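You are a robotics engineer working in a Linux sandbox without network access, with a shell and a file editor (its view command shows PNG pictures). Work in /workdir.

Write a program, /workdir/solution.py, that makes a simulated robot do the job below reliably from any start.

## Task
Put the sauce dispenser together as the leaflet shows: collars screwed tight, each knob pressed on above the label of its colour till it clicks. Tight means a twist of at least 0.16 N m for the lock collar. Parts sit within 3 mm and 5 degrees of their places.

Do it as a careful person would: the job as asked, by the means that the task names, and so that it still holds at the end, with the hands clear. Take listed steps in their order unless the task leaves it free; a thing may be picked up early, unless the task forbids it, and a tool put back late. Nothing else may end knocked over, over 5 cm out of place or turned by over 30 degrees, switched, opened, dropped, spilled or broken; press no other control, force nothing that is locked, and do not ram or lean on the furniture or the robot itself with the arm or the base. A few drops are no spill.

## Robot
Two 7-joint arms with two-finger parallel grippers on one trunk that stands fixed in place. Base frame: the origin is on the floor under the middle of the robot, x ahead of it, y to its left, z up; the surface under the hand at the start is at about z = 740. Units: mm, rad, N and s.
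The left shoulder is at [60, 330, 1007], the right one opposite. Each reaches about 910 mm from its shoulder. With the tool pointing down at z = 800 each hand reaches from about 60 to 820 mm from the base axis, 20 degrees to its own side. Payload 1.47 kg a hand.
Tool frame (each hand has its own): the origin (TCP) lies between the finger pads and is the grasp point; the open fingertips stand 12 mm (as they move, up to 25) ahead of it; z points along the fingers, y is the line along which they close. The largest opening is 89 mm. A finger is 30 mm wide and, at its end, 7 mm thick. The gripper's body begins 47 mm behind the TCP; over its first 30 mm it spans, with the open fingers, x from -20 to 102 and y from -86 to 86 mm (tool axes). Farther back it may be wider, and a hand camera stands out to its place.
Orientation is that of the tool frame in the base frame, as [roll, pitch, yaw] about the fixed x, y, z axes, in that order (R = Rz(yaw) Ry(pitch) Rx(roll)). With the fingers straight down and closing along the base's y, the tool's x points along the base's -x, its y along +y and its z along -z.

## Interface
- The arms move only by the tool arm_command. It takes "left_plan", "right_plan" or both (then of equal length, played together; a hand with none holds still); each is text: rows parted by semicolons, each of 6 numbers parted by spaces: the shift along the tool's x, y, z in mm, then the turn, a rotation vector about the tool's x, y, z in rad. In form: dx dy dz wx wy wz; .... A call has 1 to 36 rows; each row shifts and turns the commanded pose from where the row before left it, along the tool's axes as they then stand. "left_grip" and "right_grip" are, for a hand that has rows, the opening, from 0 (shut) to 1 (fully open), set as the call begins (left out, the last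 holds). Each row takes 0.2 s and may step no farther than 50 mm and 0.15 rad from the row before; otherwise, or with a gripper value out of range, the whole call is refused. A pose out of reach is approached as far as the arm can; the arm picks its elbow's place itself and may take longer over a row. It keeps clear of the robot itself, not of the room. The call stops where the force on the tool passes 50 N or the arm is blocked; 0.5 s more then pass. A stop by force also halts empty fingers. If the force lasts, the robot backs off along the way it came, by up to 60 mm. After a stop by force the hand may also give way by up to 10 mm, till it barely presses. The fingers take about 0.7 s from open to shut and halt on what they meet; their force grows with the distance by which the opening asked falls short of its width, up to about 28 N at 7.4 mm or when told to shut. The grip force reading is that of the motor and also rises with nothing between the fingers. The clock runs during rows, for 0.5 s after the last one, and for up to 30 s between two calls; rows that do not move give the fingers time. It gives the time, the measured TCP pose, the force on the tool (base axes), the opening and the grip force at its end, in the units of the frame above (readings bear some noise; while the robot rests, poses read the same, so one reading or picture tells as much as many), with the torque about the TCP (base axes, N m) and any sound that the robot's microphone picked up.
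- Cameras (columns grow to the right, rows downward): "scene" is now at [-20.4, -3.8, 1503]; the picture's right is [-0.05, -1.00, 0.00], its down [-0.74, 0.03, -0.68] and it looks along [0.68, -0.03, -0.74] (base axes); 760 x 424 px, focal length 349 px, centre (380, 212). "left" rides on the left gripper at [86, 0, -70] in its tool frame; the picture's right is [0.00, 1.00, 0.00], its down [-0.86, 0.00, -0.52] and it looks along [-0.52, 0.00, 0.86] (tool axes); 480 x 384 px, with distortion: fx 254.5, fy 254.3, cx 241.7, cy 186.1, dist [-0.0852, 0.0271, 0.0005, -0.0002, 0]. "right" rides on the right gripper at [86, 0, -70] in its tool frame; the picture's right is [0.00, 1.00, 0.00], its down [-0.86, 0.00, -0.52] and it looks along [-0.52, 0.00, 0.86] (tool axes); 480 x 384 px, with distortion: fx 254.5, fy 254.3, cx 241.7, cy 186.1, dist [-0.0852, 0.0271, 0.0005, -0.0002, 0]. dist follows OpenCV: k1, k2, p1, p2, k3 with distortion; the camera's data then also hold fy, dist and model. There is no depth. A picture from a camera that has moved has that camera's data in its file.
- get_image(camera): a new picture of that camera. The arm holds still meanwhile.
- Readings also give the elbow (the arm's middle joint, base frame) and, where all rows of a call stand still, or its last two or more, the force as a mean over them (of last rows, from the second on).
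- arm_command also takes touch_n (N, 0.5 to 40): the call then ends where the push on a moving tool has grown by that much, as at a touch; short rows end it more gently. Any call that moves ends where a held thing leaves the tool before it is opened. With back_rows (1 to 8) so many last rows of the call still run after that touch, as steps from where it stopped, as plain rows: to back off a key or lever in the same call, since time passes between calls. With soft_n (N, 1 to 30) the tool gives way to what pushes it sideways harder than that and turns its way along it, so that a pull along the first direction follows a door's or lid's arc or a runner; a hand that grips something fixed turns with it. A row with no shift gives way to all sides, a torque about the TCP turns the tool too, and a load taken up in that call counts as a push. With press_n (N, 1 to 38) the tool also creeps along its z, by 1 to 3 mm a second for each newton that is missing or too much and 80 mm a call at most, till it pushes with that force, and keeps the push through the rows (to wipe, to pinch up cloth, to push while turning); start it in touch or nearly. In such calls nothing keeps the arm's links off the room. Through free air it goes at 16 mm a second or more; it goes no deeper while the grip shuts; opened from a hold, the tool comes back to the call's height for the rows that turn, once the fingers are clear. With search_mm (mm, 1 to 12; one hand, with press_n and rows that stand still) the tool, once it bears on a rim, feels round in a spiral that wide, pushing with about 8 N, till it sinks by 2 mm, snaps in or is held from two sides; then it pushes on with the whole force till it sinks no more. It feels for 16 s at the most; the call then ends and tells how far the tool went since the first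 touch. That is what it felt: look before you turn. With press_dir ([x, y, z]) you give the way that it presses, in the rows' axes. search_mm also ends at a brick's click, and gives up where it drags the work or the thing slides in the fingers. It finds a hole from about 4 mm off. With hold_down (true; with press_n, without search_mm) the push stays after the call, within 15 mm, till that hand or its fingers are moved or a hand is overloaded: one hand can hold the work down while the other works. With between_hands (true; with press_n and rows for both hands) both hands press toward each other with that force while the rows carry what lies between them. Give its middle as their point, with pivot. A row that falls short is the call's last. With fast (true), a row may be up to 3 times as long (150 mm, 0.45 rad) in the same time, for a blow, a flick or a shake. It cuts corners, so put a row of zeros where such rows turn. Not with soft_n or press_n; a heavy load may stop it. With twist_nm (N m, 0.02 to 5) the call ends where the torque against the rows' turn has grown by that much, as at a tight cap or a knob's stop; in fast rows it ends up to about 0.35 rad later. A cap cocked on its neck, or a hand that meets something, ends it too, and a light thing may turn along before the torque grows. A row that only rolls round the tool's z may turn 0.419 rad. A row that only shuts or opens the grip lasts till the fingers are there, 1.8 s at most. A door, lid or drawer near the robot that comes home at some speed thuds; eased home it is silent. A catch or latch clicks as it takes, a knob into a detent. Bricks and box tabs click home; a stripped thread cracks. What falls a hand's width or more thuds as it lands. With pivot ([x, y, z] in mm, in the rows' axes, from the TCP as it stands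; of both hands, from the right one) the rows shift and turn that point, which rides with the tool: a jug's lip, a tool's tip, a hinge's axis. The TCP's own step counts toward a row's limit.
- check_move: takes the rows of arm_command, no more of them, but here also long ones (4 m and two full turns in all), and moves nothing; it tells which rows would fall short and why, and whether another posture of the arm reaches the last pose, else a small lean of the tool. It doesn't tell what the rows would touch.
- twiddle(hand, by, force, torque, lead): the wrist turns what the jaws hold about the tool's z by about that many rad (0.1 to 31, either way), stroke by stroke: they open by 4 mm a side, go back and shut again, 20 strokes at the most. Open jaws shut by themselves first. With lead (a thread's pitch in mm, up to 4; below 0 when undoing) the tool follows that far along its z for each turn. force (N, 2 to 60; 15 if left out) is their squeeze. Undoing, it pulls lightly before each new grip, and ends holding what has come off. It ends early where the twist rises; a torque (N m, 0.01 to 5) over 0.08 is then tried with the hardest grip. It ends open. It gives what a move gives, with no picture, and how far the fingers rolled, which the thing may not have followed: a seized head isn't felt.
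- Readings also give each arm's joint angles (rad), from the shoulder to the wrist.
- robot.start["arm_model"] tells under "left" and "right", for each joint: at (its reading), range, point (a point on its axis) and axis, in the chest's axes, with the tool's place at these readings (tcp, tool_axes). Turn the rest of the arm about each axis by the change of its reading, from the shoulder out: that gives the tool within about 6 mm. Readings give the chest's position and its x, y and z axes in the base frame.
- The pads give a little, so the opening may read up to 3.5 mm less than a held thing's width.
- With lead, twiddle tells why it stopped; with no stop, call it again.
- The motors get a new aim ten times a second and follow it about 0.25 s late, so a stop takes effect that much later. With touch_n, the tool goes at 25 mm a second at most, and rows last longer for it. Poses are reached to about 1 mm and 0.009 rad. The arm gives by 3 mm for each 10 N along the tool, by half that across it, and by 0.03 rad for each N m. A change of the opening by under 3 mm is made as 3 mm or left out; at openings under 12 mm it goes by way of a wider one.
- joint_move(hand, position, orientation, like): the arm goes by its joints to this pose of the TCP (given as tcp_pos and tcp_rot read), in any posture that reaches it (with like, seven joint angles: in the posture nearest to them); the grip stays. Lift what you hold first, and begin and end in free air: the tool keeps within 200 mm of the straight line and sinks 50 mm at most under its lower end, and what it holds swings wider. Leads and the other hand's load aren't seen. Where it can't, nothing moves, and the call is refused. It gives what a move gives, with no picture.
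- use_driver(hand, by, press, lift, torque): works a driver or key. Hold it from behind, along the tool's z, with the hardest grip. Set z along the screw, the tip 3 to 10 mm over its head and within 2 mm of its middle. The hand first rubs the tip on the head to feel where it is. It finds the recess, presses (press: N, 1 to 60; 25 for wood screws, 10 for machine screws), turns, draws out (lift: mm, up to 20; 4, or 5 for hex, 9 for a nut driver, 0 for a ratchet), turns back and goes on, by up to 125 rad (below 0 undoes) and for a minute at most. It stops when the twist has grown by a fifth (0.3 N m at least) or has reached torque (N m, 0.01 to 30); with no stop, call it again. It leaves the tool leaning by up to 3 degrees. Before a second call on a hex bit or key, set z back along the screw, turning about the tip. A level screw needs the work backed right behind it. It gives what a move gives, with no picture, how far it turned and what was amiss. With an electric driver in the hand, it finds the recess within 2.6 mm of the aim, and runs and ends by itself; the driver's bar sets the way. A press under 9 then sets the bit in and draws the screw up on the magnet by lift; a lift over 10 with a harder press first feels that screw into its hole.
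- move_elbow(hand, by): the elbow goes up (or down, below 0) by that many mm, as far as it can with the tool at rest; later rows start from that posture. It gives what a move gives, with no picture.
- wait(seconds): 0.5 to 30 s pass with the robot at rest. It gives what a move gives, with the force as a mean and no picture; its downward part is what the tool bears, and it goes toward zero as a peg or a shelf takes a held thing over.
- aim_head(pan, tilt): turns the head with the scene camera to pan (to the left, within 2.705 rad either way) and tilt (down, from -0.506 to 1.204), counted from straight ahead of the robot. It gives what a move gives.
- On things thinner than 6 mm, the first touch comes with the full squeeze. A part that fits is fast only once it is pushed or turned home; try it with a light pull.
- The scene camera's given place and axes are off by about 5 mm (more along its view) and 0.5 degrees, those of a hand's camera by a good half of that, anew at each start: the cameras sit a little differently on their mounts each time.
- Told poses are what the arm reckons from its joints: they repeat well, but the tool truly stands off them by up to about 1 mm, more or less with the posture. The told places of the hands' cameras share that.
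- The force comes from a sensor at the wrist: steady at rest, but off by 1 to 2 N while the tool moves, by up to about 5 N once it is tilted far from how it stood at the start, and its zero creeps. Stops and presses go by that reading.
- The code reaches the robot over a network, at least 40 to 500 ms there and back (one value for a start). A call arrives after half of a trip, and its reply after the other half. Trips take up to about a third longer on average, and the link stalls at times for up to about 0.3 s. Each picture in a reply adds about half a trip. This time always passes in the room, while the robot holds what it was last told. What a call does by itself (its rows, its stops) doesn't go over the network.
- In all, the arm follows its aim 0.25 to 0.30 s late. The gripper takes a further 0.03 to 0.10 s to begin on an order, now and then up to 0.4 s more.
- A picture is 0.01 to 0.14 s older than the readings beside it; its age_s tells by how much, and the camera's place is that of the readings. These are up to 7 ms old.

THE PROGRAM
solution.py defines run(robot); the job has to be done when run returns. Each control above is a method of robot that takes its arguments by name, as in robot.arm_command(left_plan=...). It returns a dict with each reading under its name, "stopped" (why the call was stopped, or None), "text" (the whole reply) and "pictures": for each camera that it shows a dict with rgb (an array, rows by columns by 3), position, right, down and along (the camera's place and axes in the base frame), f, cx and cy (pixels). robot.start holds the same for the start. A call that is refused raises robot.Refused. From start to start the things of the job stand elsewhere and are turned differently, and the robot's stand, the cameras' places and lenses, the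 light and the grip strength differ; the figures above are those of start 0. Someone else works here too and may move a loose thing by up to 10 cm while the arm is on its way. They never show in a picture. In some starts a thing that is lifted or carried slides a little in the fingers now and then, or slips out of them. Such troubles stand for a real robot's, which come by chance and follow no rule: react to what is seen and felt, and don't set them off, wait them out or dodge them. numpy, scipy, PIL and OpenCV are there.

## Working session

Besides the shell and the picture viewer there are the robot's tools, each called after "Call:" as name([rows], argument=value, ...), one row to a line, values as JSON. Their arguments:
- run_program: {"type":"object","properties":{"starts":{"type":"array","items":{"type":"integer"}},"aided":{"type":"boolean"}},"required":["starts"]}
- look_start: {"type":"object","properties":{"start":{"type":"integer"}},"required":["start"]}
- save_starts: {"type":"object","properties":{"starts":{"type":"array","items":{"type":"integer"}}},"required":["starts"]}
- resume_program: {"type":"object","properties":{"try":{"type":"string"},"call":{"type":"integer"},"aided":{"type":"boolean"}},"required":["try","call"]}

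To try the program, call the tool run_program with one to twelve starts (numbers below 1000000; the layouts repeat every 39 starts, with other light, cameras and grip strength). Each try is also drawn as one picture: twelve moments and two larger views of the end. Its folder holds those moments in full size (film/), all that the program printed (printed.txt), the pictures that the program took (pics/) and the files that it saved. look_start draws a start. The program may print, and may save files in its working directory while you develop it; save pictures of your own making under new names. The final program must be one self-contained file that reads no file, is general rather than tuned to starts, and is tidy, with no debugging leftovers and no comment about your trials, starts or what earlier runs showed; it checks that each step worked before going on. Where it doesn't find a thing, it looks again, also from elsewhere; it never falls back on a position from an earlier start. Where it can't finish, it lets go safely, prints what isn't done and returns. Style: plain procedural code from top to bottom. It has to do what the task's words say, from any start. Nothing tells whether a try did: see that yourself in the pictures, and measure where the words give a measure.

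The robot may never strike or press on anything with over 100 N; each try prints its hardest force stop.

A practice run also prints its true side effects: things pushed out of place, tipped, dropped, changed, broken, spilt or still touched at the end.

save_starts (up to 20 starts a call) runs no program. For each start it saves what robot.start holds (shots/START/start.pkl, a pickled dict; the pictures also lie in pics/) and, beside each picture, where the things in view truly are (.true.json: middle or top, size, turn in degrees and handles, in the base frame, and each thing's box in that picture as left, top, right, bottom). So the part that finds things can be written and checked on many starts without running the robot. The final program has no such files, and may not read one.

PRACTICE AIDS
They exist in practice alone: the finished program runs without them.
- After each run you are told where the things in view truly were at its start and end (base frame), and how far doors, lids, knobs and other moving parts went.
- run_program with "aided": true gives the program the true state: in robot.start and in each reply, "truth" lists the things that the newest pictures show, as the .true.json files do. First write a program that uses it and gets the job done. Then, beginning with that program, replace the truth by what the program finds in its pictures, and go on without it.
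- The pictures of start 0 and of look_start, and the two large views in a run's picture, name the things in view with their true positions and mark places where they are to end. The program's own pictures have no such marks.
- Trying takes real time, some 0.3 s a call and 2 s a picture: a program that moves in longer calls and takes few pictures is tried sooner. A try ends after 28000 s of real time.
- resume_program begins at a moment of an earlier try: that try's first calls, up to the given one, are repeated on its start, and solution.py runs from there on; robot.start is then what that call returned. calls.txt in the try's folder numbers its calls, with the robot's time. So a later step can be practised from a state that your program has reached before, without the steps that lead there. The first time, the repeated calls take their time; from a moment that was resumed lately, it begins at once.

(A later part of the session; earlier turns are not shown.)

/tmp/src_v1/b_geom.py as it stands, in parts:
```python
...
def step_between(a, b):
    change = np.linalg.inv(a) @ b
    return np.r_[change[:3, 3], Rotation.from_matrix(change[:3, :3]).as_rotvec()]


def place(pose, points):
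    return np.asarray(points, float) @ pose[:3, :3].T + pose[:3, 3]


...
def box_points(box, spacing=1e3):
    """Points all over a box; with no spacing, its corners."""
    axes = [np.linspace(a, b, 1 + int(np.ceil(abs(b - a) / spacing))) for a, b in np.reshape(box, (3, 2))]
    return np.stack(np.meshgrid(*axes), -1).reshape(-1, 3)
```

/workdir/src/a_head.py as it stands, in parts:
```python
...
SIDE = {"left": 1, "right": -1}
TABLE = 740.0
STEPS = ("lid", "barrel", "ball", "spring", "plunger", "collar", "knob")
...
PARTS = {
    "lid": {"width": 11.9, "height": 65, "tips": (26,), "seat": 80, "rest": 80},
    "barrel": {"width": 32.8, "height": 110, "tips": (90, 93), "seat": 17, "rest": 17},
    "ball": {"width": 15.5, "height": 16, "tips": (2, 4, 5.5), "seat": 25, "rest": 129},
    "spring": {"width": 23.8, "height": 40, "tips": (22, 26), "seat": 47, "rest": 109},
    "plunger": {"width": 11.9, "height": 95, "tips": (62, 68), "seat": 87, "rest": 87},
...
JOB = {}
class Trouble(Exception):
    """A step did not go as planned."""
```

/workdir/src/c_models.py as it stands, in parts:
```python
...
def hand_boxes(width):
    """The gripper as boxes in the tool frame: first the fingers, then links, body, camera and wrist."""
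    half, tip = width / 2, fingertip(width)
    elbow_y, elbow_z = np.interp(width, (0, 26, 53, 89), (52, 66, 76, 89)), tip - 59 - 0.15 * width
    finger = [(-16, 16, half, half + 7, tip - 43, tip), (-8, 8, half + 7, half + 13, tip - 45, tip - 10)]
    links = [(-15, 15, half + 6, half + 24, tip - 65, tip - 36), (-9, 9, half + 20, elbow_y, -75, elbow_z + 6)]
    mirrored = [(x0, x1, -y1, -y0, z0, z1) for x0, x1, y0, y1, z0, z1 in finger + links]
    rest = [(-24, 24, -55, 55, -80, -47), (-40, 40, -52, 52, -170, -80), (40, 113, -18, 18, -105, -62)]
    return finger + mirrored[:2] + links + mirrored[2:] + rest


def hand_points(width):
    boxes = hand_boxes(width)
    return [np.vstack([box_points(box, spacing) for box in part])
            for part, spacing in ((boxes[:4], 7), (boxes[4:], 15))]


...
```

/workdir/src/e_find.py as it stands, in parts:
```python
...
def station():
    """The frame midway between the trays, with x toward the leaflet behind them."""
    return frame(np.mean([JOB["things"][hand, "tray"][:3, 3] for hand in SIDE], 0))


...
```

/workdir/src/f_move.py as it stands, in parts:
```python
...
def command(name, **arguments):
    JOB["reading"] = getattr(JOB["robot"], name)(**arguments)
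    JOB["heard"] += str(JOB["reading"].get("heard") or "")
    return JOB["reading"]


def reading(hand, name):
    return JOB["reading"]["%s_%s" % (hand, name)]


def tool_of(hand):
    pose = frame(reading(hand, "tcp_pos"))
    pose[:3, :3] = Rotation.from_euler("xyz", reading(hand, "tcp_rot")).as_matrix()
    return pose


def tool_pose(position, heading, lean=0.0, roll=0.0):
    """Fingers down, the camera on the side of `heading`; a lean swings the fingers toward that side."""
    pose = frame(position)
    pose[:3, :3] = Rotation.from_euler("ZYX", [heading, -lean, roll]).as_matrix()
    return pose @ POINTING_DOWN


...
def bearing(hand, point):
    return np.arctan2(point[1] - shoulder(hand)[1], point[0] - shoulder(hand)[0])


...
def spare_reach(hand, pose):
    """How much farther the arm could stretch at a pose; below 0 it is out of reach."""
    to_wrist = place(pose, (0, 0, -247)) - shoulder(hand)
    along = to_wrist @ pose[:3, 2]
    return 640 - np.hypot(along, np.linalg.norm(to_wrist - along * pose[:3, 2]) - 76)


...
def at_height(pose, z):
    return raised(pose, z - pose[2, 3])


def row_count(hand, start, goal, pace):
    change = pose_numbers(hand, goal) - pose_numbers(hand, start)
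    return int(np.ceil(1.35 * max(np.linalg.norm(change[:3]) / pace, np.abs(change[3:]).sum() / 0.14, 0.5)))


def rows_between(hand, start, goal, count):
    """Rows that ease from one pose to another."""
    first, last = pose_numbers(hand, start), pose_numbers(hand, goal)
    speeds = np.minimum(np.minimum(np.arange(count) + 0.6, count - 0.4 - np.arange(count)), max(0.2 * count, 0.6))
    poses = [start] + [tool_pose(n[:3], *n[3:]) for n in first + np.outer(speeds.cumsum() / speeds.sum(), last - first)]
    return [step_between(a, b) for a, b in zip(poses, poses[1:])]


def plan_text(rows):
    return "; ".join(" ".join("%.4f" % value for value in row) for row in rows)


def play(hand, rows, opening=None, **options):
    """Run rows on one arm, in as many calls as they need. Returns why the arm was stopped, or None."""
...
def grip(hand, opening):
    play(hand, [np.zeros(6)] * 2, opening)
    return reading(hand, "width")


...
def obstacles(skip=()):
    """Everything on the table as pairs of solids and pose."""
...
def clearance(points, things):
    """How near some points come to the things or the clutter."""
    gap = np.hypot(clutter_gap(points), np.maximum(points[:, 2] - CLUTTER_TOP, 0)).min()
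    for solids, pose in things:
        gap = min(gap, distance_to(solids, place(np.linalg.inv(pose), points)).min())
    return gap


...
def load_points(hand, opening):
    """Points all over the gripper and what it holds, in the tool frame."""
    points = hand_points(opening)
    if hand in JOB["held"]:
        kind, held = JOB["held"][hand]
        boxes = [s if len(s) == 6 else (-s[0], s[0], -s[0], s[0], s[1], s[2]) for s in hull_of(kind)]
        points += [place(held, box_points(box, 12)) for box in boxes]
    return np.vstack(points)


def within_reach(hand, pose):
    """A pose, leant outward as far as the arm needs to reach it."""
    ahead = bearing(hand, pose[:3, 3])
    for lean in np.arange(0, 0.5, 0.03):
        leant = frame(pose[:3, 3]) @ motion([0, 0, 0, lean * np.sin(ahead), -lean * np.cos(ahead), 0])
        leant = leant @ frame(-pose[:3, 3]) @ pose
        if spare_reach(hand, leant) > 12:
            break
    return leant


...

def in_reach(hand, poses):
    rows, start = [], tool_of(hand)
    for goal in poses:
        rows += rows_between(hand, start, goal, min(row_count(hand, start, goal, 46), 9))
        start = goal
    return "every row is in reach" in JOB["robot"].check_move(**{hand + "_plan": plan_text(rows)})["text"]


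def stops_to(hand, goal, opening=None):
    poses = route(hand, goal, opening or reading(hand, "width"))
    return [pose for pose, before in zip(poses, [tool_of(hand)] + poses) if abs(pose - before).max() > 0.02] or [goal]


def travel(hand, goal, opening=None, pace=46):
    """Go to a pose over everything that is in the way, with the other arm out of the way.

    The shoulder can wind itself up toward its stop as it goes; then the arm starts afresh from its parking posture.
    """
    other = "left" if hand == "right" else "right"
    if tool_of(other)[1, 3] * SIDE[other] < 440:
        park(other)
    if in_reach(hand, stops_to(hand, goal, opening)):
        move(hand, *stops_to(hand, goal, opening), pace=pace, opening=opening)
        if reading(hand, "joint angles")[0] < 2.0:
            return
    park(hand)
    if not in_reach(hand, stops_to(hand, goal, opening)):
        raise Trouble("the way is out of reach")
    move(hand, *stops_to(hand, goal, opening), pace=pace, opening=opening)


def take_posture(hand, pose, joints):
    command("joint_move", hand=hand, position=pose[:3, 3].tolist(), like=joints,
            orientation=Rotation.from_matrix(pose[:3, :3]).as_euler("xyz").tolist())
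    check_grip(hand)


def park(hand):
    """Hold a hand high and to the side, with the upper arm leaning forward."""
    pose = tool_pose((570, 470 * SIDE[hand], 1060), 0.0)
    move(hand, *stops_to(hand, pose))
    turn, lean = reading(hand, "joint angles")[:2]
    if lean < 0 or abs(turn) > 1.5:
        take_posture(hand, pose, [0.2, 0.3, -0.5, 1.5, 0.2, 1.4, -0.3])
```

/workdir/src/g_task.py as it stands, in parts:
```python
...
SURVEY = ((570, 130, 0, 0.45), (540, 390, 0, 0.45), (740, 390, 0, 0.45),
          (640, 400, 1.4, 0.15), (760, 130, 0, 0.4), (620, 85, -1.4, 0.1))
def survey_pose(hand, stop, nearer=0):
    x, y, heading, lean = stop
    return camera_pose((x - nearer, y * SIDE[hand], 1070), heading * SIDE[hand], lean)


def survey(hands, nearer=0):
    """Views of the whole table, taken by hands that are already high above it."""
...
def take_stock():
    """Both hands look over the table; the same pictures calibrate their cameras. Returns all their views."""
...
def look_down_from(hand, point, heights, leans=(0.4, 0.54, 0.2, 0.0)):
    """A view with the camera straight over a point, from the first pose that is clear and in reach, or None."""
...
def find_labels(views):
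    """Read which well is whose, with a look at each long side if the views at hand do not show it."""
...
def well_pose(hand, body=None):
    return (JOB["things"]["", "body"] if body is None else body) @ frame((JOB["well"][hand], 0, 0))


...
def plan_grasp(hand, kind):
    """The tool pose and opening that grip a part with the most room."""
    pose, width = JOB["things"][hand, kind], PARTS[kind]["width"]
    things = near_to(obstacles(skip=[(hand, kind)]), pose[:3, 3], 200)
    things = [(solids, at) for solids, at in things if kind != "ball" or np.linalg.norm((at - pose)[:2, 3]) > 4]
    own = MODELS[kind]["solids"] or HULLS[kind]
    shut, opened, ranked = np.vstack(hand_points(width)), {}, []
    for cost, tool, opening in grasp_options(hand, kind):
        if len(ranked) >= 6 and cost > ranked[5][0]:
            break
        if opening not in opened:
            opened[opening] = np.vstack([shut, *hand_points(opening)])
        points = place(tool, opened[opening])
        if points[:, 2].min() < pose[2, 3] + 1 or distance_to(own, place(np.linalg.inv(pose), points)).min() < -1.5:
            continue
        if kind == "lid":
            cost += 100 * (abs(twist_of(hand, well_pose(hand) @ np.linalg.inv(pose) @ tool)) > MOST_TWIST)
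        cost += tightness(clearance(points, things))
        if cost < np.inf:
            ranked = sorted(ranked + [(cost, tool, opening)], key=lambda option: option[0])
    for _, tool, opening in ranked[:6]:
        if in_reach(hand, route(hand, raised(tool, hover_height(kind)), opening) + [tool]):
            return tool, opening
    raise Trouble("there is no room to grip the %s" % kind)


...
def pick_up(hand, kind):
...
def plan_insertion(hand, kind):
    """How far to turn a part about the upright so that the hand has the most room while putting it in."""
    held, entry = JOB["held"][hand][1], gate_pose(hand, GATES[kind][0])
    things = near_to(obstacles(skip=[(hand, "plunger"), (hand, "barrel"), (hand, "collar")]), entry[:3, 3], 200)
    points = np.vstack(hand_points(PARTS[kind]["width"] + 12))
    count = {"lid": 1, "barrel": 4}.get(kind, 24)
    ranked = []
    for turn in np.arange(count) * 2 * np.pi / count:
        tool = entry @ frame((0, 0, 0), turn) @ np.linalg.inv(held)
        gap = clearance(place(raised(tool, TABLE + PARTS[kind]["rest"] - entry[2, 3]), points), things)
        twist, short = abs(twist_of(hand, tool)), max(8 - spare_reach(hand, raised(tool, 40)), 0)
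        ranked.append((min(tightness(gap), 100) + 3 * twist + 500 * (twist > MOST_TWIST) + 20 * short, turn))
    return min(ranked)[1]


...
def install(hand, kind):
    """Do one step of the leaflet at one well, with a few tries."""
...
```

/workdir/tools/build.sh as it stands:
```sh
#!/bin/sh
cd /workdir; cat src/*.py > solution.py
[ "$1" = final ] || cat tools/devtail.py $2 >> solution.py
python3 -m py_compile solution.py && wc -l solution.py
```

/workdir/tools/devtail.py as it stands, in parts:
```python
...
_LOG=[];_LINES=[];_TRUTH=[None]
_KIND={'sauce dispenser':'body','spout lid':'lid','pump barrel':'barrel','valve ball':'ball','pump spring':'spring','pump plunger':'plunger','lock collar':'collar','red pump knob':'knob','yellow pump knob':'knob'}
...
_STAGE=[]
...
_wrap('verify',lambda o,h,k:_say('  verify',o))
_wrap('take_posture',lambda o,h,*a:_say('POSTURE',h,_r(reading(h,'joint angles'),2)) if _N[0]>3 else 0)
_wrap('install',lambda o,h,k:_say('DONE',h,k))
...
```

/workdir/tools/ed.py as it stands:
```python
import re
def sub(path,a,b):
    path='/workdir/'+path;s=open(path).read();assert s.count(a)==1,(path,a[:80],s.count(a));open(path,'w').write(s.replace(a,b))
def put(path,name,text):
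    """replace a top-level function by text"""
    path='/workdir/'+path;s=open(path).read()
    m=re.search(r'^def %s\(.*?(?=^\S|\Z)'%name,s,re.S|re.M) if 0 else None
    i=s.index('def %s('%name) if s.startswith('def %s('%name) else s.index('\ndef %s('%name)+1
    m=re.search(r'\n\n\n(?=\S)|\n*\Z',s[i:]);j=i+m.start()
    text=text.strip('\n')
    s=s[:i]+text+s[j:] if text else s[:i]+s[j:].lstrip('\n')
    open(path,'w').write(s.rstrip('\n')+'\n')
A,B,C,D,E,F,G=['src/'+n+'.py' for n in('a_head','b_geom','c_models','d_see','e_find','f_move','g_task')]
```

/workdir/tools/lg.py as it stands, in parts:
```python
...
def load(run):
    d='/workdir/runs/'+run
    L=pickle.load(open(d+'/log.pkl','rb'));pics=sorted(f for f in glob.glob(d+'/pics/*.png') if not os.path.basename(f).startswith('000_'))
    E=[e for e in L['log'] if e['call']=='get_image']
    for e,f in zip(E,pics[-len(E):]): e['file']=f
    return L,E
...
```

View /tmp/m2.png

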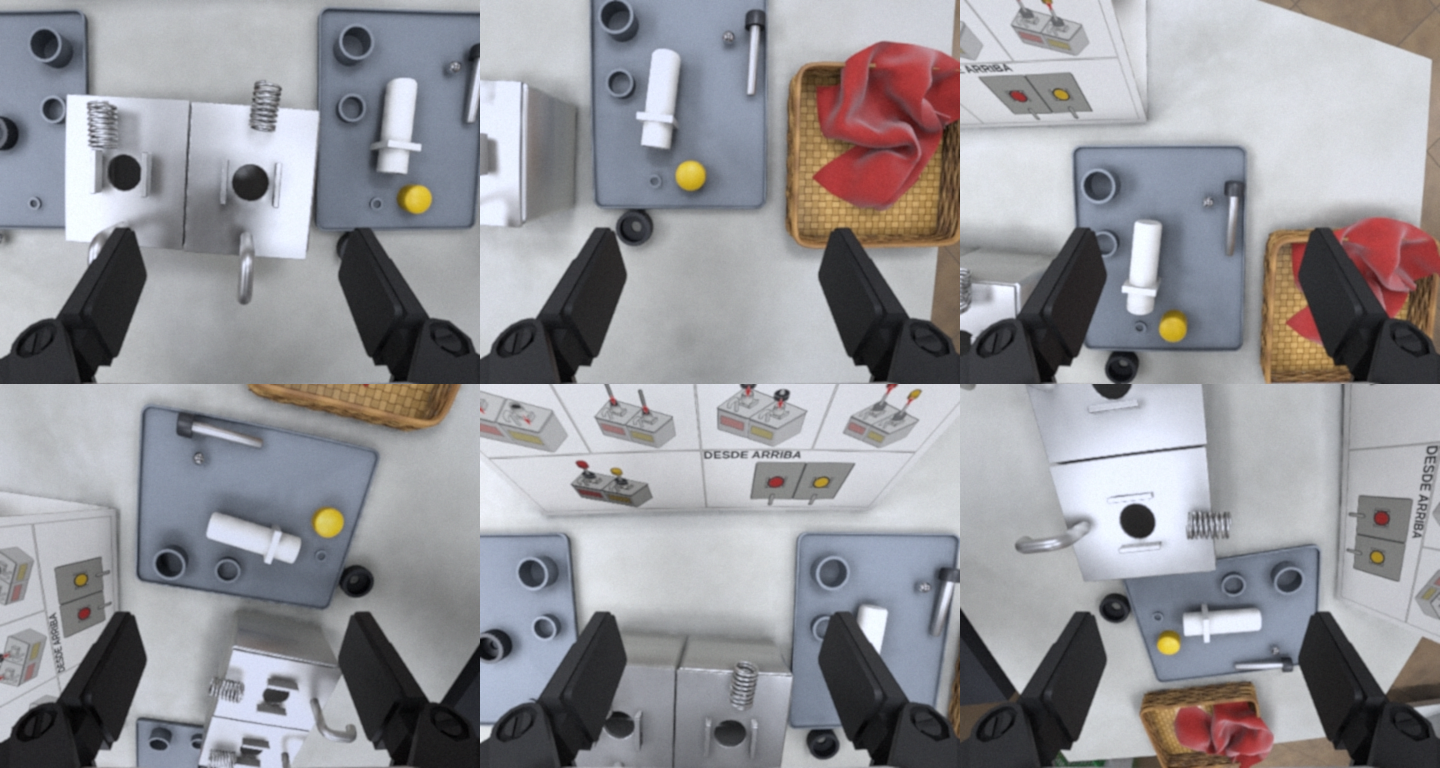

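```bash
cd /workdir; cat > /tmp/e.py <<'E'
exec(open('/workdir/tools/ed.py').read())
put(F,'move','''
def rows_through(hand, poses, pace=46, most=99):
    rows = []
    for start, goal in zip([tool_of(hand), *poses], poses):
        rows += rows_between(hand, start, goal, min(row_count(hand, start, goal, pace), most))
    return rows


def move(hand, *poses, pace=46, opening=None):
    """Move through some poses in free air. After a push the arm's aim may be a little off: that is made up for."""
    for goals in (poses, poses[-1:]):
        stopped = play(hand, rows_through(hand, goals, pace), opening)
        miss = step_between(tool_of(hand), poses[-1])
        miss = max(np.linalg.norm(miss[:3]), 150 * np.linalg.norm(miss[3:]))
        if stopped or not 4 < miss < 35:
            break
    if stopped or miss > 10:
        raise Trouble("the arm did not get where it was sent: %s" % (stopped or "out of reach"))
''')
put(F,'in_reach','''
def in_reach(hand, poses):
    plan = plan_text(rows_through(hand, poses, most=9))
    return "every row is in reach" in JOB["robot"].check_move(**{hand + "_plan": plan})["text"]
''')
put(F,'travel','''
def travel(hand, goal, opening=None, pace=46):
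    """Go to a pose over everything that is in the way, with the other arm out of the way.

    The shoulder can wind itself up toward its stop as it goes; then the arm starts afresh from its parking posture.
    """
    if tool_of(OTHER[hand])[1, 3] * SIDE[OTHER[hand]] < 440:
        park(OTHER[hand])
    if in_reach(hand, stops_to(hand, goal, opening)):
        move(hand, *stops_to(hand, goal, opening), pace=pace, opening=opening)
        turn, lean = reading(hand, "joint angles")[:2]
        if hand in JOB["held"] or lean > 0 or abs(turn) < 2.0:
            return
    park(hand)
    if not in_reach(hand, stops_to(hand, goal, opening)):
        raise Trouble("the way is out of reach")
    move(hand, *stops_to(hand, goal, opening), pace=pace, opening=opening)
''')
put(F,'take_posture','''
def take_posture(hand, pose, joints):
    """Go to a pose by the joints, in a posture like the given one. Returns whether the arm found a way."""
    try:
        command("joint_move", hand=hand, position=pose[:3, 3].tolist(), like=joints,
                orientation=Rotation.from_matrix(pose[:3, :3]).as_euler("xyz").tolist())
    except JOB["robot"].Refused:
        return False
    return True
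''')
put(F,'park','''
def park(hand):
    """Hold a hand high and to the side. If it is empty, the arm also goes back to its usual posture."""
    pose = tool_pose((570, 470 * SIDE[hand], 1060), 0.0)
    stops = stops_to(hand, pose)
    clear_way = in_reach(hand, stops)
    play(hand, rows_through(hand, stops if clear_way else [within_reach(hand, at_height(tool_of(hand), 1020))]))
    turn, lean, _, _, forearm, wrist, _ = reading(hand, "joint angles")
    usual = clear_way and abs(turn) < 1.5 and lean > 0 and abs(forearm) < 1.5 and wrist > 0
    if not usual and hand not in JOB["held"] and tool_of(hand)[2, 3] > 990:
        if not take_posture(hand, pose, [0.2, 0.3, -0.5, 1.5, 0.2, 1.4, -0.3]):
            take_posture(hand, pose, reading(hand, "joint angles"))
''')
sub(A,'TABLE = 740.0','OTHER = {"left": "right", "right": "left"}\nTABLE = 740.0')
sub(C,'rest = [(-24, 24, -55, 55, -80, -47), (-40, 40, -52, 52, -170, -80), (40, 113, -18, 18, -105, -62)]',
 'rest = [(-24, 24, -55, 55, -80, -47), (-40, 40, -52, 52, -170, -80), (40, 113, -18, 18, -105, -62),\n            (-65, 65, -65, 65, -310, -170)]')
sub(C,'''    return [np.vstack([box_points(box, spacing) for box in part])
            for part, spacing in ((boxes[:4], 7), (boxes[4:], 15))]''','''    return np.vstack([box_points(box, spacing) for box, spacing in zip(boxes, [7] * 4 + [15] * 7 + [35])])''')
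sub(F,'points = hand_points(opening)','points = [hand_points(opening)]')
sub(G,'np.vstack(hand_points(width)), {}, []','hand_points(width), {}, []')
sub(G,'np.vstack([shut, *hand_points(opening)])','np.vstack([shut, hand_points(opening)])')
sub(G,'np.vstack(hand_points(PARTS[kind]["width"] + 12))','hand_points(PARTS[kind]["width"] + 12)')
E
python3 /tmp/e.py; grep -n "hand_points" src/*.py
cat > tools/scatter.py <<'E'


def assemble():
    find_labels(take_stock())
    body=JOB["things"]["","body"];rnd=np.random.default_rng(int(abs(body[0,3])*7+abs(body[1,3])))
    for h in SIDE: install(h,'lid')
    spots=[]
    for h in SIDE:
        for kind in ('barrel','plunger','spring','collar','knob','ball'):
            try:
                pick_up(h,kind)
                for _ in range(200):
                    top=rnd.random()<0.25 and kind!='barrel'
                    p=place(well_pose(h),(rnd.uniform(-35,35),rnd.uniform(35,50),0)) if top else np.array([rnd.uniform(430,720),station()[1,3]+SIDE[h]*rnd.uniform(130,380),0])
                    p[2]=832 if top else 744
                    lean=rnd.uniform(0.6,1.0) if kind!='ball' else 0
                    tool=tool_pose(p+(0,0,rnd.uniform(55,85)),bearing(h,p)+rnd.uniform(-.6,.6),lean)
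                    if spare_reach(h,tool)>20 and all(np.linalg.norm(p[:2]-s)>60 for s in spots) and clearance(place(tool,load_points(h,60)),obstacles())>8 and (top or clearance(np.array([p+(0,0,15)]),[o for o in obstacles() if len(o[0])!=4])>45): break
                spots.append(p[:2]);travel(h,tool)
            except Trouble as t: print(h,kind,t)
            if JOB['held'].pop(h,None): grip(h,89);park(h)
    for h in SIDE: park(h)
    for h in SIDE:
        _STAGE.append(('final_survey',));n0=len(_LOG)
        travel(h,survey_pose(h,SURVEY[0]),opening=89);survey([h]);_STAGE.pop()
        T={(t['name'],tuple(t['centre'])):t for e in _LOG[n0:] if e['call']=='get_image' for t in e['reply']['truth']}
        _STAGE.append(('final_close',))
        for t in T.values():
            if _KIND.get(t['name']) in STEPS[1:] and (t['centre'][1]-station()[1,3])*SIDE[h]>0 and t['centre'][2]>700:
                try: look_down_from(h,t['centre'],range(int(t['centre'][2])+170,1100,30))
                except Trouble: pass
        _STAGE.pop()
E
sed -i "s/_say('POSTURE',h,/_say('POSTURE',h,o,/" tools/devtail.py; tools/build.sh dev tools/scatter.py
```

```text
src/c_models.py:89:def hand_points(width):
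src/f_move.py:187:    points = [hand_points(opening)]
src/g_task.py:226:    shut, opened, ranked = hand_points(width), {}, []
src/g_task.py:231:            opened[opening] = np.vstack([shut, hand_points(opening)])
src/g_task.py:386:    points = hand_points(PARTS[kind]["width"] + 12)
1646 solution.py
```

Call:
run_program(starts=[9,11,13,16,20,22], aided=true)

```text
start 9: the program ran to its end; ended at 493 s after 341 calls; force stops 1, the hardest at 50 N; side effects: none; picture: runs/020_start9/film.png
truly, at the start (base frame, mm): sauce dispenser middle [570.0, 21.0, 784.0], turned -93.0 degrees; spout lid middle [661.0, 318.0, 777.0], turned -90.0 degrees; pump barrel middle [509.0, 199.0, 799.0], turned -39.0 degrees; valve ball middle [449.0, 326.0, 748.0], turned 75.0 degrees; pump spring middle [565.0, 200.0, 764.0], turned -90.0 degrees; pump plunger middle [635.0, 205.0, 791.0], turned -90.0 degrees; spout lid middle [661.0, -278.0, 777.0], turned -90.0 degrees; pump barrel middle [674.0, -154.0, 799.0], turned 54.0 degrees; valve ball middle [439.0, -291.0, 748.0], turned -89.0 degrees; pump spring middle [468.0, -179.0, 760.0], turned -87.0 degrees; pump plunger middle [589.0, -158.0, 791.0], turned 77.0 degrees; lock collar middle [560.0, 290.0, 752.0], turned -90.0 degrees; red pump knob middle [458.0, 271.0, 751.0], turned -59.0 degrees; lock collar middle [560.0, -250.0, 752.0], turned -90.0 degrees; yellow pump knob middle [503.0, -321.0, 755.0], turned 54.0 degrees; first pump tray middle [620.0, 275.0, 753.0], turned -90.0 degrees
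truly, at the end (base frame, mm): sauce dispenser middle [570.0, 21.0, 784.0], turned -93.0 degrees; spout lid middle [558.0, 82.0, 854.0], turned -93.0 degrees; pump barrel middle [712.0, 351.0, 766.0], turned 17.0 degrees; valve ball middle [566.0, 213.0, 752.0], turned -104.0 degrees; pump spring middle [659.0, 423.0, 752.0], turned -98.0 degrees; pump plunger middle [745.0, 59.0, 750.0], turned 39.0 degrees; spout lid middle [553.0, -37.0, 854.0], turned -93.0 degrees; pump barrel middle [672.0, -301.0, 763.0], turned -20.0 degrees; valve ball middle [700.0, -354.0, 748.0], turned -80.0 degrees; pump spring middle [463.0, -201.0, 752.0], turned 173.0 degrees; pump plunger middle [746.0, -87.0, 750.0], turned 77.0 degrees; lock collar middle [489.0, 229.0, 757.0], turned 140.0 degrees; red pump knob middle [569.0, 316.0, 755.0], turned -78.0 degrees; lock collar middle [539.0, -181.0, 752.0], turned -67.0 degrees; yellow pump knob middle [535.0, -297.0, 755.0], turned 32.0 degrees; red napkin middle [573.0, -495.0, 765.0], its own corners [[520.0, -403.0, 746.0], [520.0, -548.0, 747.0], [600.0, -587.0, 789.0], [634.0, -407.0, 746.0]], 35% lying open
left hand: the lid is not where it was
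left barrel the arm did not get where it was sent: stopped in row 14 (left hand): the force on the tool passed its limit at 50 N (the readings are from after the stop); the commanded pose is now the measured one
done 2 of 14, 341 calls, sim 493 s, real 1094 s

start 11: the program ran to its end; ended at 481 s after 304 calls; force stops 0; side effects: uniform basket was pushed out of place; picture: runs/020_start11/film.png
truly, at the start (base frame, mm): sauce dispenser middle [635.0, -30.0, 784.0], turned -90.0 degrees; spout lid middle [711.0, 268.0, 777.0], turned -90.0 degrees; pump barrel middle [623.0, 135.0, 799.0], turned -134.0 degrees; valve ball middle [497.0, 319.0, 748.0], turned 2.0 degrees; pump spring middle [554.0, 148.0, 764.0], turned 140.0 degrees; pump plunger middle [685.0, 155.0, 791.0], turned -90.0 degrees; spout lid middle [711.0, -328.0, 777.0], turned -90.0 degrees; pump barrel middle [642.0, -195.0, 799.0], turned 153.0 degrees; valve ball middle [505.0, -325.0, 748.0], turned -104.0 degrees; pump spring middle [547.0, -207.0, 764.0], turned 110.0 degrees; pump plunger middle [707.0, -239.0, 791.0], turned -57.0 degrees; lock collar middle [502.0, 264.0, 748.0], turned 107.0 degrees; red pump knob middle [547.0, 361.0, 751.0], turned -42.0 degrees; lock collar middle [488.0, -375.0, 748.0], turned 156.0 degrees; yellow pump knob middle [490.0, -279.0, 751.0], turned 71.0 degrees; second pump tray middle [670.0, -285.0, 753.0], turned -90.0 degrees
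truly, at the end (base frame, mm): sauce dispenser middle [635.0, -30.0, 784.0], turned -90.0 degrees; spout lid middle [620.0, 29.0, 854.0], turned -90.0 degrees; pump barrel middle [473.0, 114.0, 759.0], turned -137.0 degrees; valve ball middle [499.0, 368.0, 748.0], turned 0.0 degrees; pump spring middle [684.0, 35.0, 844.0], turned -151.0 degrees; pump plunger middle [647.0, 248.0, 754.0], turned -65.0 degrees; spout lid middle [620.0, -90.0, 854.0], turned -90.0 degrees; pump barrel middle [643.0, -196.0, 799.0], turned 155.0 degrees; valve ball middle [437.0, -189.0, 748.0], turned -72.0 degrees; pump spring middle [480.0, -152.0, 752.0], turned 49.0 degrees; lock collar middle [708.0, 347.0, 755.0], turned 115.0 degrees; red pump knob middle [512.0, 295.0, 751.0], turned -87.0 degrees; lock collar middle [634.0, -333.0, 752.0], turned 65.0 degrees; yellow pump knob middle [588.0, -326.0, 755.0], turned 118.0 degrees; red napkin middle [623.0, -545.0, 765.0], its own corners [[570.0, -453.0, 746.0], [570.0, -598.0, 747.0], [650.0, -637.0, 789.0], [684.0, -457.0, 746.0]], 35% lying open; cane basket middle [595.0, -528.0, 760.0], turned -90.0 degrees
left ball the ball is not where it was
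right barrel the barrel slipped out of the fingers
done 2 of 14, 304 calls, sim 481 s, real 997 s

start 13: the program ran to its end; ended at 356 s after 268 calls; force stops 0; side effects: none; picture: runs/020_start13/film.png
truly, at the start (base frame, mm): sauce dispenser middle [568.0, -86.0, 784.0], turned -31.0 degrees; spout lid middle [711.0, 218.0, 777.0], turned -90.0 degrees; pump barrel middle [760.0, 105.0, 799.0], turned -90.0 degrees; valve ball middle [573.0, 243.0, 752.0], turned 110.0 degrees; pump spring middle [615.0, 100.0, 764.0], turned -90.0 degrees; pump plunger middle [685.0, 105.0, 791.0], turned -90.0 degrees; spout lid middle [711.0, -378.0, 777.0], turned -90.0 degrees; pump barrel middle [760.0, -265.0, 799.0], turned -90.0 degrees; valve ball middle [572.0, -405.0, 752.0], turned 46.0 degrees; pump spring middle [550.0, -249.0, 764.0], turned -76.0 degrees; pump plunger middle [685.0, -265.0, 791.0], turned -90.0 degrees; lock collar middle [610.0, 190.0, 752.0], turned -90.0 degrees; red pump knob middle [576.0, 337.0, 751.0], turned -171.0 degrees; lock collar middle [610.0, -350.0, 752.0], turned -90.0 degrees; yellow pump knob middle [512.0, -342.0, 751.0], turned -39.0 degrees; first pump tray middle [670.0, 175.0, 753.0], turned -90.0 degrees
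truly, at the end (base frame, mm): sauce dispenser middle [568.0, -86.0, 784.0], turned -31.0 degrees; spout lid middle [509.0, -69.0, 854.0], turned -31.0 degrees; pump barrel middle [751.0, 215.0, 763.0], turned -109.0 degrees; pump spring middle [539.0, 0.0, 844.0], turned 67.0 degrees; pump plunger middle [430.0, 91.0, 750.0], turned -92.0 degrees; spout lid middle [611.0, -129.0, 854.0], turned -31.0 degrees; pump barrel middle [757.0, -229.0, 799.0], turned -84.0 degrees; valve ball middle [582.0, -401.0, 752.0], turned 133.0 degrees; pump spring middle [547.0, -246.0, 764.0], turned -66.0 degrees; pump plunger middle [683.0, -240.0, 791.0], turned -81.0 degrees; lock collar middle [481.0, 245.0, 761.0], turned 30.0 degrees; red pump knob middle [619.0, 90.0, 755.0], turned 164.0 degrees; lock collar middle [623.0, -336.0, 752.0], turned -80.0 degrees; yellow pump knob middle [629.0, 36.0, 751.0], turned 108.0 degrees; red napkin middle [623.0, -595.0, 765.0], its own corners [[570.0, -503.0, 746.0], [570.0, -648.0, 747.0], [650.0, -687.0, 789.0], [684.0, -507.0, 746.0]], 35% lying open; cane basket middle [595.0, -578.0, 760.0], turned -90.0 degrees
right barrel the barrel is not where it was
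right plunger the plunger is not where it was
right spring the jaws did not close on the spring
right collar the collar is not where it was
right ball the ball is not where it was
done 2 of 14, 268 calls, sim 356 s, real 684 s

start 16: the program ran to its end; ended at 568 s after 323 calls; force stops 1, the hardest at 64 N; side effects: none; picture: runs/020_start16/film.png
truly, at the start (base frame, mm): sauce dispenser middle [544.0, -135.0, 784.0], turned 170.0 degrees; spout lid middle [665.0, 158.0, 777.0], turned -88.0 degrees; pump barrel middle [718.0, 47.0, 799.0], turned -88.0 degrees; valve ball middle [526.0, 300.0, 748.0], turned -52.0 degrees; pump spring middle [574.0, 37.0, 764.0], turned -88.0 degrees; pump plunger middle [512.0, 58.0, 791.0], turned 138.0 degrees; spout lid middle [670.0, -420.0, 777.0], turned -90.0 degrees; pump barrel middle [718.0, -307.0, 799.0], turned -90.0 degrees; valve ball middle [442.0, -366.0, 748.0], turned 26.0 degrees; pump spring middle [590.0, -326.0, 764.0], turned 101.0 degrees; pump plunger middle [643.0, -307.0, 791.0], turned -90.0 degrees; lock collar middle [566.0, 127.0, 752.0], turned -88.0 degrees; red pump knob middle [419.0, 182.0, 751.0], turned -27.0 degrees; lock collar middle [436.0, -448.0, 748.0], turned -70.0 degrees; yellow pump knob middle [512.0, -449.0, 755.0], turned 3.0 degrees; second pump tray middle [629.0, -377.0, 753.0], turned -90.0 degrees
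truly, at the end (base frame, mm): sauce dispenser middle [544.0, -135.0, 784.0], turned 170.0 degrees; spout lid middle [605.0, -131.0, 854.0], turned 170.0 degrees; pump barrel middle [620.0, 169.0, 763.0], turned -113.0 degrees; valve ball middle [590.0, 92.0, 752.0], turned -39.0 degrees; pump spring middle [520.0, 249.0, 760.0], turned -64.0 degrees; pump plunger middle [694.0, 199.0, 754.0], turned 62.0 degrees; spout lid middle [488.0, -110.0, 854.0], turned 170.0 degrees; pump barrel middle [692.0, -393.0, 763.0], turned -73.0 degrees; valve ball middle [561.0, -294.0, 752.0], turned 29.0 degrees; pump spring middle [447.0, -291.0, 752.0], turned 130.0 degrees; pump plunger middle [491.0, -164.0, 842.0], turned -101.0 degrees; lock collar middle [595.0, -176.0, 840.0], turned -141.0 degrees; red pump knob middle [499.0, 134.0, 758.0], turned -170.0 degrees; lock collar middle [780.0, -431.0, 755.0], turned 133.0 degrees; yellow pump knob middle [562.0, -428.0, 755.0], turned -174.0 degrees; second pump tray middle [629.0, -377.0, 753.0], turned -90.0 degrees
left barrel the arm did not get where it was sent: stopped in row 1 (left hand): the force on the tool passed its limit at 64 N (the readings are from after the stop); the commanded pose is now the measured one
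done 2 of 14, 323 calls, sim 568 s, real 1054 s

start 20: the program ran to its end; ended at 408 s after 305 calls; force stops 0; side effects: none; picture: runs/020_start20/film.png
truly, at the start (base frame, mm): sauce dispenser middle [679.0, -81.0, 784.0], turned -91.0 degrees; spout lid middle [761.0, 218.0, 777.0], turned -90.0 degrees; pump barrel middle [810.0, 105.0, 799.0], turned -90.0 degrees; valve ball middle [610.0, 253.0, 752.0], turned -141.0 degrees; pump spring middle [611.0, 90.0, 764.0], turned -137.0 degrees; pump plunger middle [729.0, 135.0, 791.0], turned 179.0 degrees; spout lid middle [761.0, -378.0, 777.0], turned -90.0 degrees; pump barrel middle [768.0, -251.0, 799.0], turned 149.0 degrees; valve ball middle [613.0, -342.0, 752.0], turned -19.0 degrees; pump spring middle [665.0, -260.0, 764.0], turned -90.0 degrees; pump plunger middle [605.0, -261.0, 791.0], turned 12.0 degrees; lock collar middle [537.0, 135.0, 748.0], turned -1.0 degrees; red pump knob middle [613.0, 339.0, 751.0], turned 30.0 degrees; lock collar middle [660.0, -350.0, 752.0], turned -90.0 degrees; yellow pump knob middle [558.0, -345.0, 751.0], turned 120.0 degrees; second pump tray middle [720.0, -335.0, 753.0], turned -90.0 degrees
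truly, at the end (base frame, mm): sauce dispenser middle [679.0, -81.0, 784.0], turned -91.0 degrees; spout lid middle [666.0, -22.0, 854.0], turned -91.0 degrees; pump barrel middle [512.0, 183.0, 759.0], turned 173.0 degrees; valve ball middle [442.0, 85.0, 748.0], turned -167.0 degrees; pump spring middle [745.0, -68.0, 852.0], turned -154.0 degrees; pump plunger middle [674.0, 167.0, 754.0], turned -76.0 degrees; spout lid middle [663.0, -141.0, 854.0], turned -91.0 degrees; pump barrel middle [480.0, -360.0, 759.0], turned 145.0 degrees; valve ball middle [568.0, -224.0, 748.0], turned 11.0 degrees; pump spring middle [594.0, -405.0, 760.0], turned -117.0 degrees; pump plunger middle [842.0, -139.0, 750.0], turned 109.0 degrees; lock collar middle [537.0, 135.0, 748.0], turned -1.0 degrees; red pump knob middle [473.0, 262.0, 751.0], turned -16.0 degrees; lock collar middle [564.0, -295.0, 754.0], turned -81.0 degrees; yellow pump knob middle [558.0, -345.0, 751.0], turned 120.0 degrees; cane basket middle [645.0, -578.0, 760.0], turned -90.0 degrees
left collar the jaws did not close on the collar
right knob the jaws did not close on the knob
done 2 of 14, 305 calls, sim 408 s, real 804 s

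start 22: the program ran to its end; ended at 131 s after 81 calls; force stops 0; side effects: pump lid0 is still touched; picture: runs/020_start22/film.png
truly, at the start (base frame, mm): sauce dispenser middle [687.0, 24.0, 784.0], turned 179.0 degrees; spout lid middle [761.0, 318.0, 777.0], turned -90.0 degrees; pump barrel middle [810.0, 205.0, 799.0], turned -90.0 degrees; valve ball middle [555.0, 424.0, 748.0], turned 76.0 degrees; pump spring middle [628.0, 205.0, 764.0], turned 36.0 degrees; pump plunger middle [682.0, 219.0, 791.0], turned 116.0 degrees; spout lid middle [767.0, -275.0, 777.0], turned -87.0 degrees; pump barrel middle [810.0, -159.0, 799.0], turned -87.0 degrees; valve ball middle [602.0, -259.0, 752.0], turned -12.0 degrees; pump spring middle [604.0, -173.0, 764.0], turned 127.0 degrees; pump plunger middle [692.0, -150.0, 791.0], turned 91.0 degrees; lock collar middle [511.0, 266.0, 748.0], turned 97.0 degrees; red pump knob middle [617.0, 447.0, 751.0], turned 178.0 degrees; lock collar middle [664.0, -252.0, 752.0], turned -87.0 degrees; yellow pump knob middle [638.0, -313.0, 755.0], turned -87.0 degrees; cane basket middle [645.0, -478.0, 760.0], turned -90.0 degrees
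truly, at the end (base frame, mm): sauce dispenser middle [687.0, 24.0, 784.0], turned 179.0 degrees; spout lid middle [613.0, 470.0, 1043.0], turned -90.0 degrees; pump barrel middle [810.0, 205.0, 799.0], turned -90.0 degrees; valve ball middle [555.0, 424.0, 748.0], turned 76.0 degrees; pump spring middle [628.0, 205.0, 764.0], turned 36.0 degrees; pump plunger middle [682.0, 219.0, 791.0], turned 116.0 degrees; spout lid middle [767.0, -275.0, 777.0], turned -87.0 degrees; pump barrel middle [810.0, -159.0, 799.0], turned -87.0 degrees; valve ball middle [602.0, -259.0, 752.0], turned -12.0 degrees; pump spring middle [604.0, -173.0, 764.0], turned 127.0 degrees; pump plunger middle [692.0, -150.0, 791.0], turned 91.0 degrees; lock collar middle [511.0, 266.0, 748.0], turned 97.0 degrees; red pump knob middle [617.0, 447.0, 751.0], turned 178.0 degrees; lock collar middle [664.0, -252.0, 752.0], turned -87.0 degrees; yellow pump knob middle [638.0, -313.0, 755.0], turned -87.0 degrees; red napkin middle [673.0, -495.0, 765.0], its own corners [[620.0, -403.0, 746.0], [620.0, -548.0, 747.0], [700.0, -588.0, 789.0], [734.0, -407.0, 746.0]], 35% lying open
left hand: the way is out of reach
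left hand: the way is out of reach
left hand: the way is out of reach
Not finished: the lid could not be fitted
done 0 of 14, 81 calls, sim 131 s, real 293 s
```

```bash
cd /workdir; cut -c1-250 runs/020_start22/log.txt | head -30; cat > /tmp/a.py <<'E'
import pickle,glob,numpy as np
np.set_printoptions(precision=2,suppress=True,linewidth=200)
for s,a,b,h in ((22,30,62,'left'),):
    L=pickle.load(open(f'/workdir/runs/020_start{s}/log.pkl','rb'))['log']
    for e in L:
        if a<=e['n']<=b:
            r=e['reply']
            if h+'_joint angles' in r: print(e['n'],e['call'],[k for k in e['args']],np.array(r[h+'_joint angles']),np.array(r[h+'_tcp_pos']),np.array(r[h+'_tcp_rot']),r[h+'_width'],r.get('stopped'))
E
python3 /tmp/a.py | cut -c1-200
```

```text
  53.1 #25   body q 0.92 err [-0.9, 0.8, -1.3] yaw 0.3 tilt 0.0/0
  53.1 #26 GRASP left lid [716.55, 318.61, 794.88, 0.0, -0.0, 0.0] tw 0.02 open 29
  56.6 #29   loose lid q 0.82 err [0.6, 0.2, -1.0] yaw -0.1 tilt 0.0/0
  60.3 #31   feel free z 794.4 F [0.5, -0.3, -0.1] T [0.04, 0.07, 0.01] w 28.8
  63.2 #34 CHECK left hand would fall short: row 15 (row 15: the arm is stretched; short by 5.0 mm and 0.07 rad; no clear posture reaches the last pose from here; it does with the tool turned by [0.0, -0.524, 0.0] rad
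  67.5 #37 CHECK left hand would fall short: row 12 (row 12: the arm is stretched; short by 3.0 mm and 0.07 rad; no clear posture reaches the last pose from here; it does with the tool turned by [0.0, -0.524, 0.0] rad
  67.5 #37 TROUBLE in ('approach', 'left', 'lid') the way is out of reach
  76.5 #40   feel touched foot [776.3, 319.3, 743.2] F [0.5, 0.0, -1.6] T [-0.01, 0.12, 0.01] w 12.0
  82.9 #45   body q 0.91 err [-1.4, 0.7, -2.1] yaw 0.3 tilt 0.0/0
  82.9 #46 GRASP left lid [717.79, 319.28, 794.88, 0.0, -0.0, 0.0] tw 0.02 open 29
  86.4 #49   loose lid q 0.82 err [0.5, 0.4, -0.7] yaw 0.0 tilt 0.0/0
  90.2 #51   feel free z 794.4 F [0.1, 0.2, 0.3] T [-0.04, 0.0, 0.0] w 28.8
  92.9 #54 CHECK left hand would fall short: row 15 (row 15: the arm is stretched; short by 4.0 mm and 0.07 rad; no clear posture reaches the last pose from here; it does with the tool turned by [0.0, -0.524, 0.0] rad
  97.1 #57 CHECK left hand would fall short: row 12 (row 12: the arm is stretched; short by 3.0 mm and 0.087 rad; no clear posture reaches the last pose from here; it does with the tool turned by [0.0, -0.524, 0.0] ra
  97.1 #57 TROUBLE in ('approach', 'left', 'lid') the way is out of reach
 106.0 #60   feel touched foot [777.5, 321.3, 743.9] F [0.0, -0.3, -1.8] T [0.0, 0.07, 0.01] w 12.0
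 113.2 #65   body q 0.92 err [-0.9, 0.6, -1.8] yaw 0.2 tilt 0.0/0
 113.2 #66 GRASP left lid [719.04, 320.88, 794.88, 0.01, -0.0, 0.0] tw 0.02 open 29
 117.3 #69   loose lid q 0.83 err [0.3, -0.1, -1.1] yaw 0.4 tilt 0.0/0
 121.2 #71   feel free z 793.9 F [0.3, -0.3, 0.3] T [0.05, 0.05, 0.0] w 28.8
 123.9 #74 CHECK left hand would fall short: row 15 (row 15: the arm is stretched; short by 4.0 mm and 0.07 rad; no clear posture reaches the last pose from here; it does with the tool turned by [-0.017, -0.524, 0.0] 
 128.1 #77 CHECK left hand would fall short: row 12 (row 12: the arm is stretched; short by 3.0 mm and 0.07 rad; no clear posture reaches the last pose from here; it does with the tool turned by [0.0, -0.524, 0.0] rad
 128.1 #77 TROUBLE in ('approach', 'left', 'lid') the way is out of reach
 128.1 #77 TROUBLE in ('install', 'left', 'lid') the lid could not be fitted
30 arm_command ['left_plan'] [ 0.35  0.84 -0.52  1.27  0.42  1.13 -0.2 ] [717.3 318.5 841.3] [ 3.14 -0.   -0.  ] 28.8 None
31 arm_command ['left_plan', 'touch_n'] [ 0.34  0.9  -0.49  1.3   0.44  1.04 -0.21] [717.1 318.2 794.4] [-3.14  0.   -0.  ] 28.8 None
32 arm_command ['left_plan', 'left_grip'] [ 0.34  0.9  -0.49  1.3   0.44  1.04 -0.21] [716.9 318.3 794.1] [-3.14  0.   -0.  ] 12.0 None
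33 arm_command ['left_plan'] [ 0.34  0.85 -0.5   1.28  0.41  1.11 -0.19] [717.1 318.5 829.5] [-3.14  0.   -0.  ] 12.0 None
36 arm_command ['left_plan'] [ 0.35  0.22 -0.7   1.56  0.14  1.42 -0.36] [ 570.3  467.9 1060.2] [-3.14  0.   -0.  ] 12.0 None
39 arm_command ['left_plan'] [ 0.34  0.86 -0.5   1.28  0.41  1.11 -0.19] [717.7 319.3 829. ] [-3.14  0.    0.  ] 12.0 None
40 arm_command ['left_plan', 'touch_n'] [ 0.33  0.9  -0.48  1.3   0.43  1.04 -0.2 ] [717.7 319.2 794. ] [-3.14  0.    0.  ] 12.0 stopped in row 22 (left hand): the force on the tool changed by as much
41 arm_command ['left_plan', 'left_grip'] [ 0.33  0.9  -0.48  1.3   0.43  1.04 -0.2 ] [717.2 320.1 793.6] [-3.14  0.    0.  ] 22.4 None
42 arm_command ['left_plan'] [ 0.33  0.82 -0.49  1.26  0.39  1.15 -0.18] [717.7 319.6 852.6] [-3.14  0.    0.  ] 22.4 None
44 arm_command ['left_plan', 'left_grip'] [ 0.73  0.58 -0.4   1.53  0.32  0.68 -0.19] [698.3  45.1 931.1] [-3.14 -0.4  -0.42] 88.8 None
48 arm_command ['left_plan', 'left_grip'] [ 0.32  0.82 -0.47  1.25  0.38  1.16 -0.18] [718.2 319.4 854.4] [ 3.13 -0.    0.  ] 28.8 None
50 arm_command ['left_plan'] [ 0.33  0.83 -0.47  1.27  0.38  1.13 -0.18] [717.8 319.3 842.1] [-3.14 -0.   -0.  ] 28.8 None
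51 arm_command ['left_plan', 'touch_n'] [ 0.33  0.9  -0.48  1.29  0.43  1.04 -0.2 ] [718.2 319.4 794.4] [-3.14  0.   -0.  ] 28.8 None
52 arm_command ['left_plan', 'left_grip'] [ 0.33  0.9  -0.48  1.3   0.43  1.04 -0.2 ] [718.  319.4 794.5] [-3.14  0.   -0.  ] 12.0 None
53 arm_command ['left_plan'] [ 0.34  0.85 -0.49  1.27  0.4   1.11 -0.19] [717.7 319.1 829.1] [-3.14  0.   -0.  ] 12.0 None
56 arm_command ['left_plan'] [ 0.34  0.22 -0.69  1.55  0.14  1.42 -0.36] [ 570.6  468.  1060.4] [-3.14  0.   -0.  ] 12.0 None
59 arm_command ['left_plan'] [ 0.34  0.86 -0.5   1.27  0.41  1.11 -0.18] [719.2 321.  830. ] [-3.14 -0.    0.01] 12.0 None
60 arm_command ['left_plan', 'touch_n'] [ 0.33  0.9  -0.47  1.29  0.42  1.04 -0.19] [719.1 320.7 794.4] [-3.14 -0.    0.01] 12.0 stopped in row 22 (left hand): the force on the tool changed by as much
61 arm_command ['left_plan', 'left_grip'] [ 0.33  0.9  -0.47  1.29  0.42  1.04 -0.2 ] [719.1 321.8 794.4] [-3.14 -0.    0.01] 22.4 None
62 arm_command ['left_plan'] [ 0.33  0.82 -0.49  1.25  0.38  1.15 -0.17] [718.2 321.9 853.3] [-3.14 -0.    0.01] 22.4 None
```

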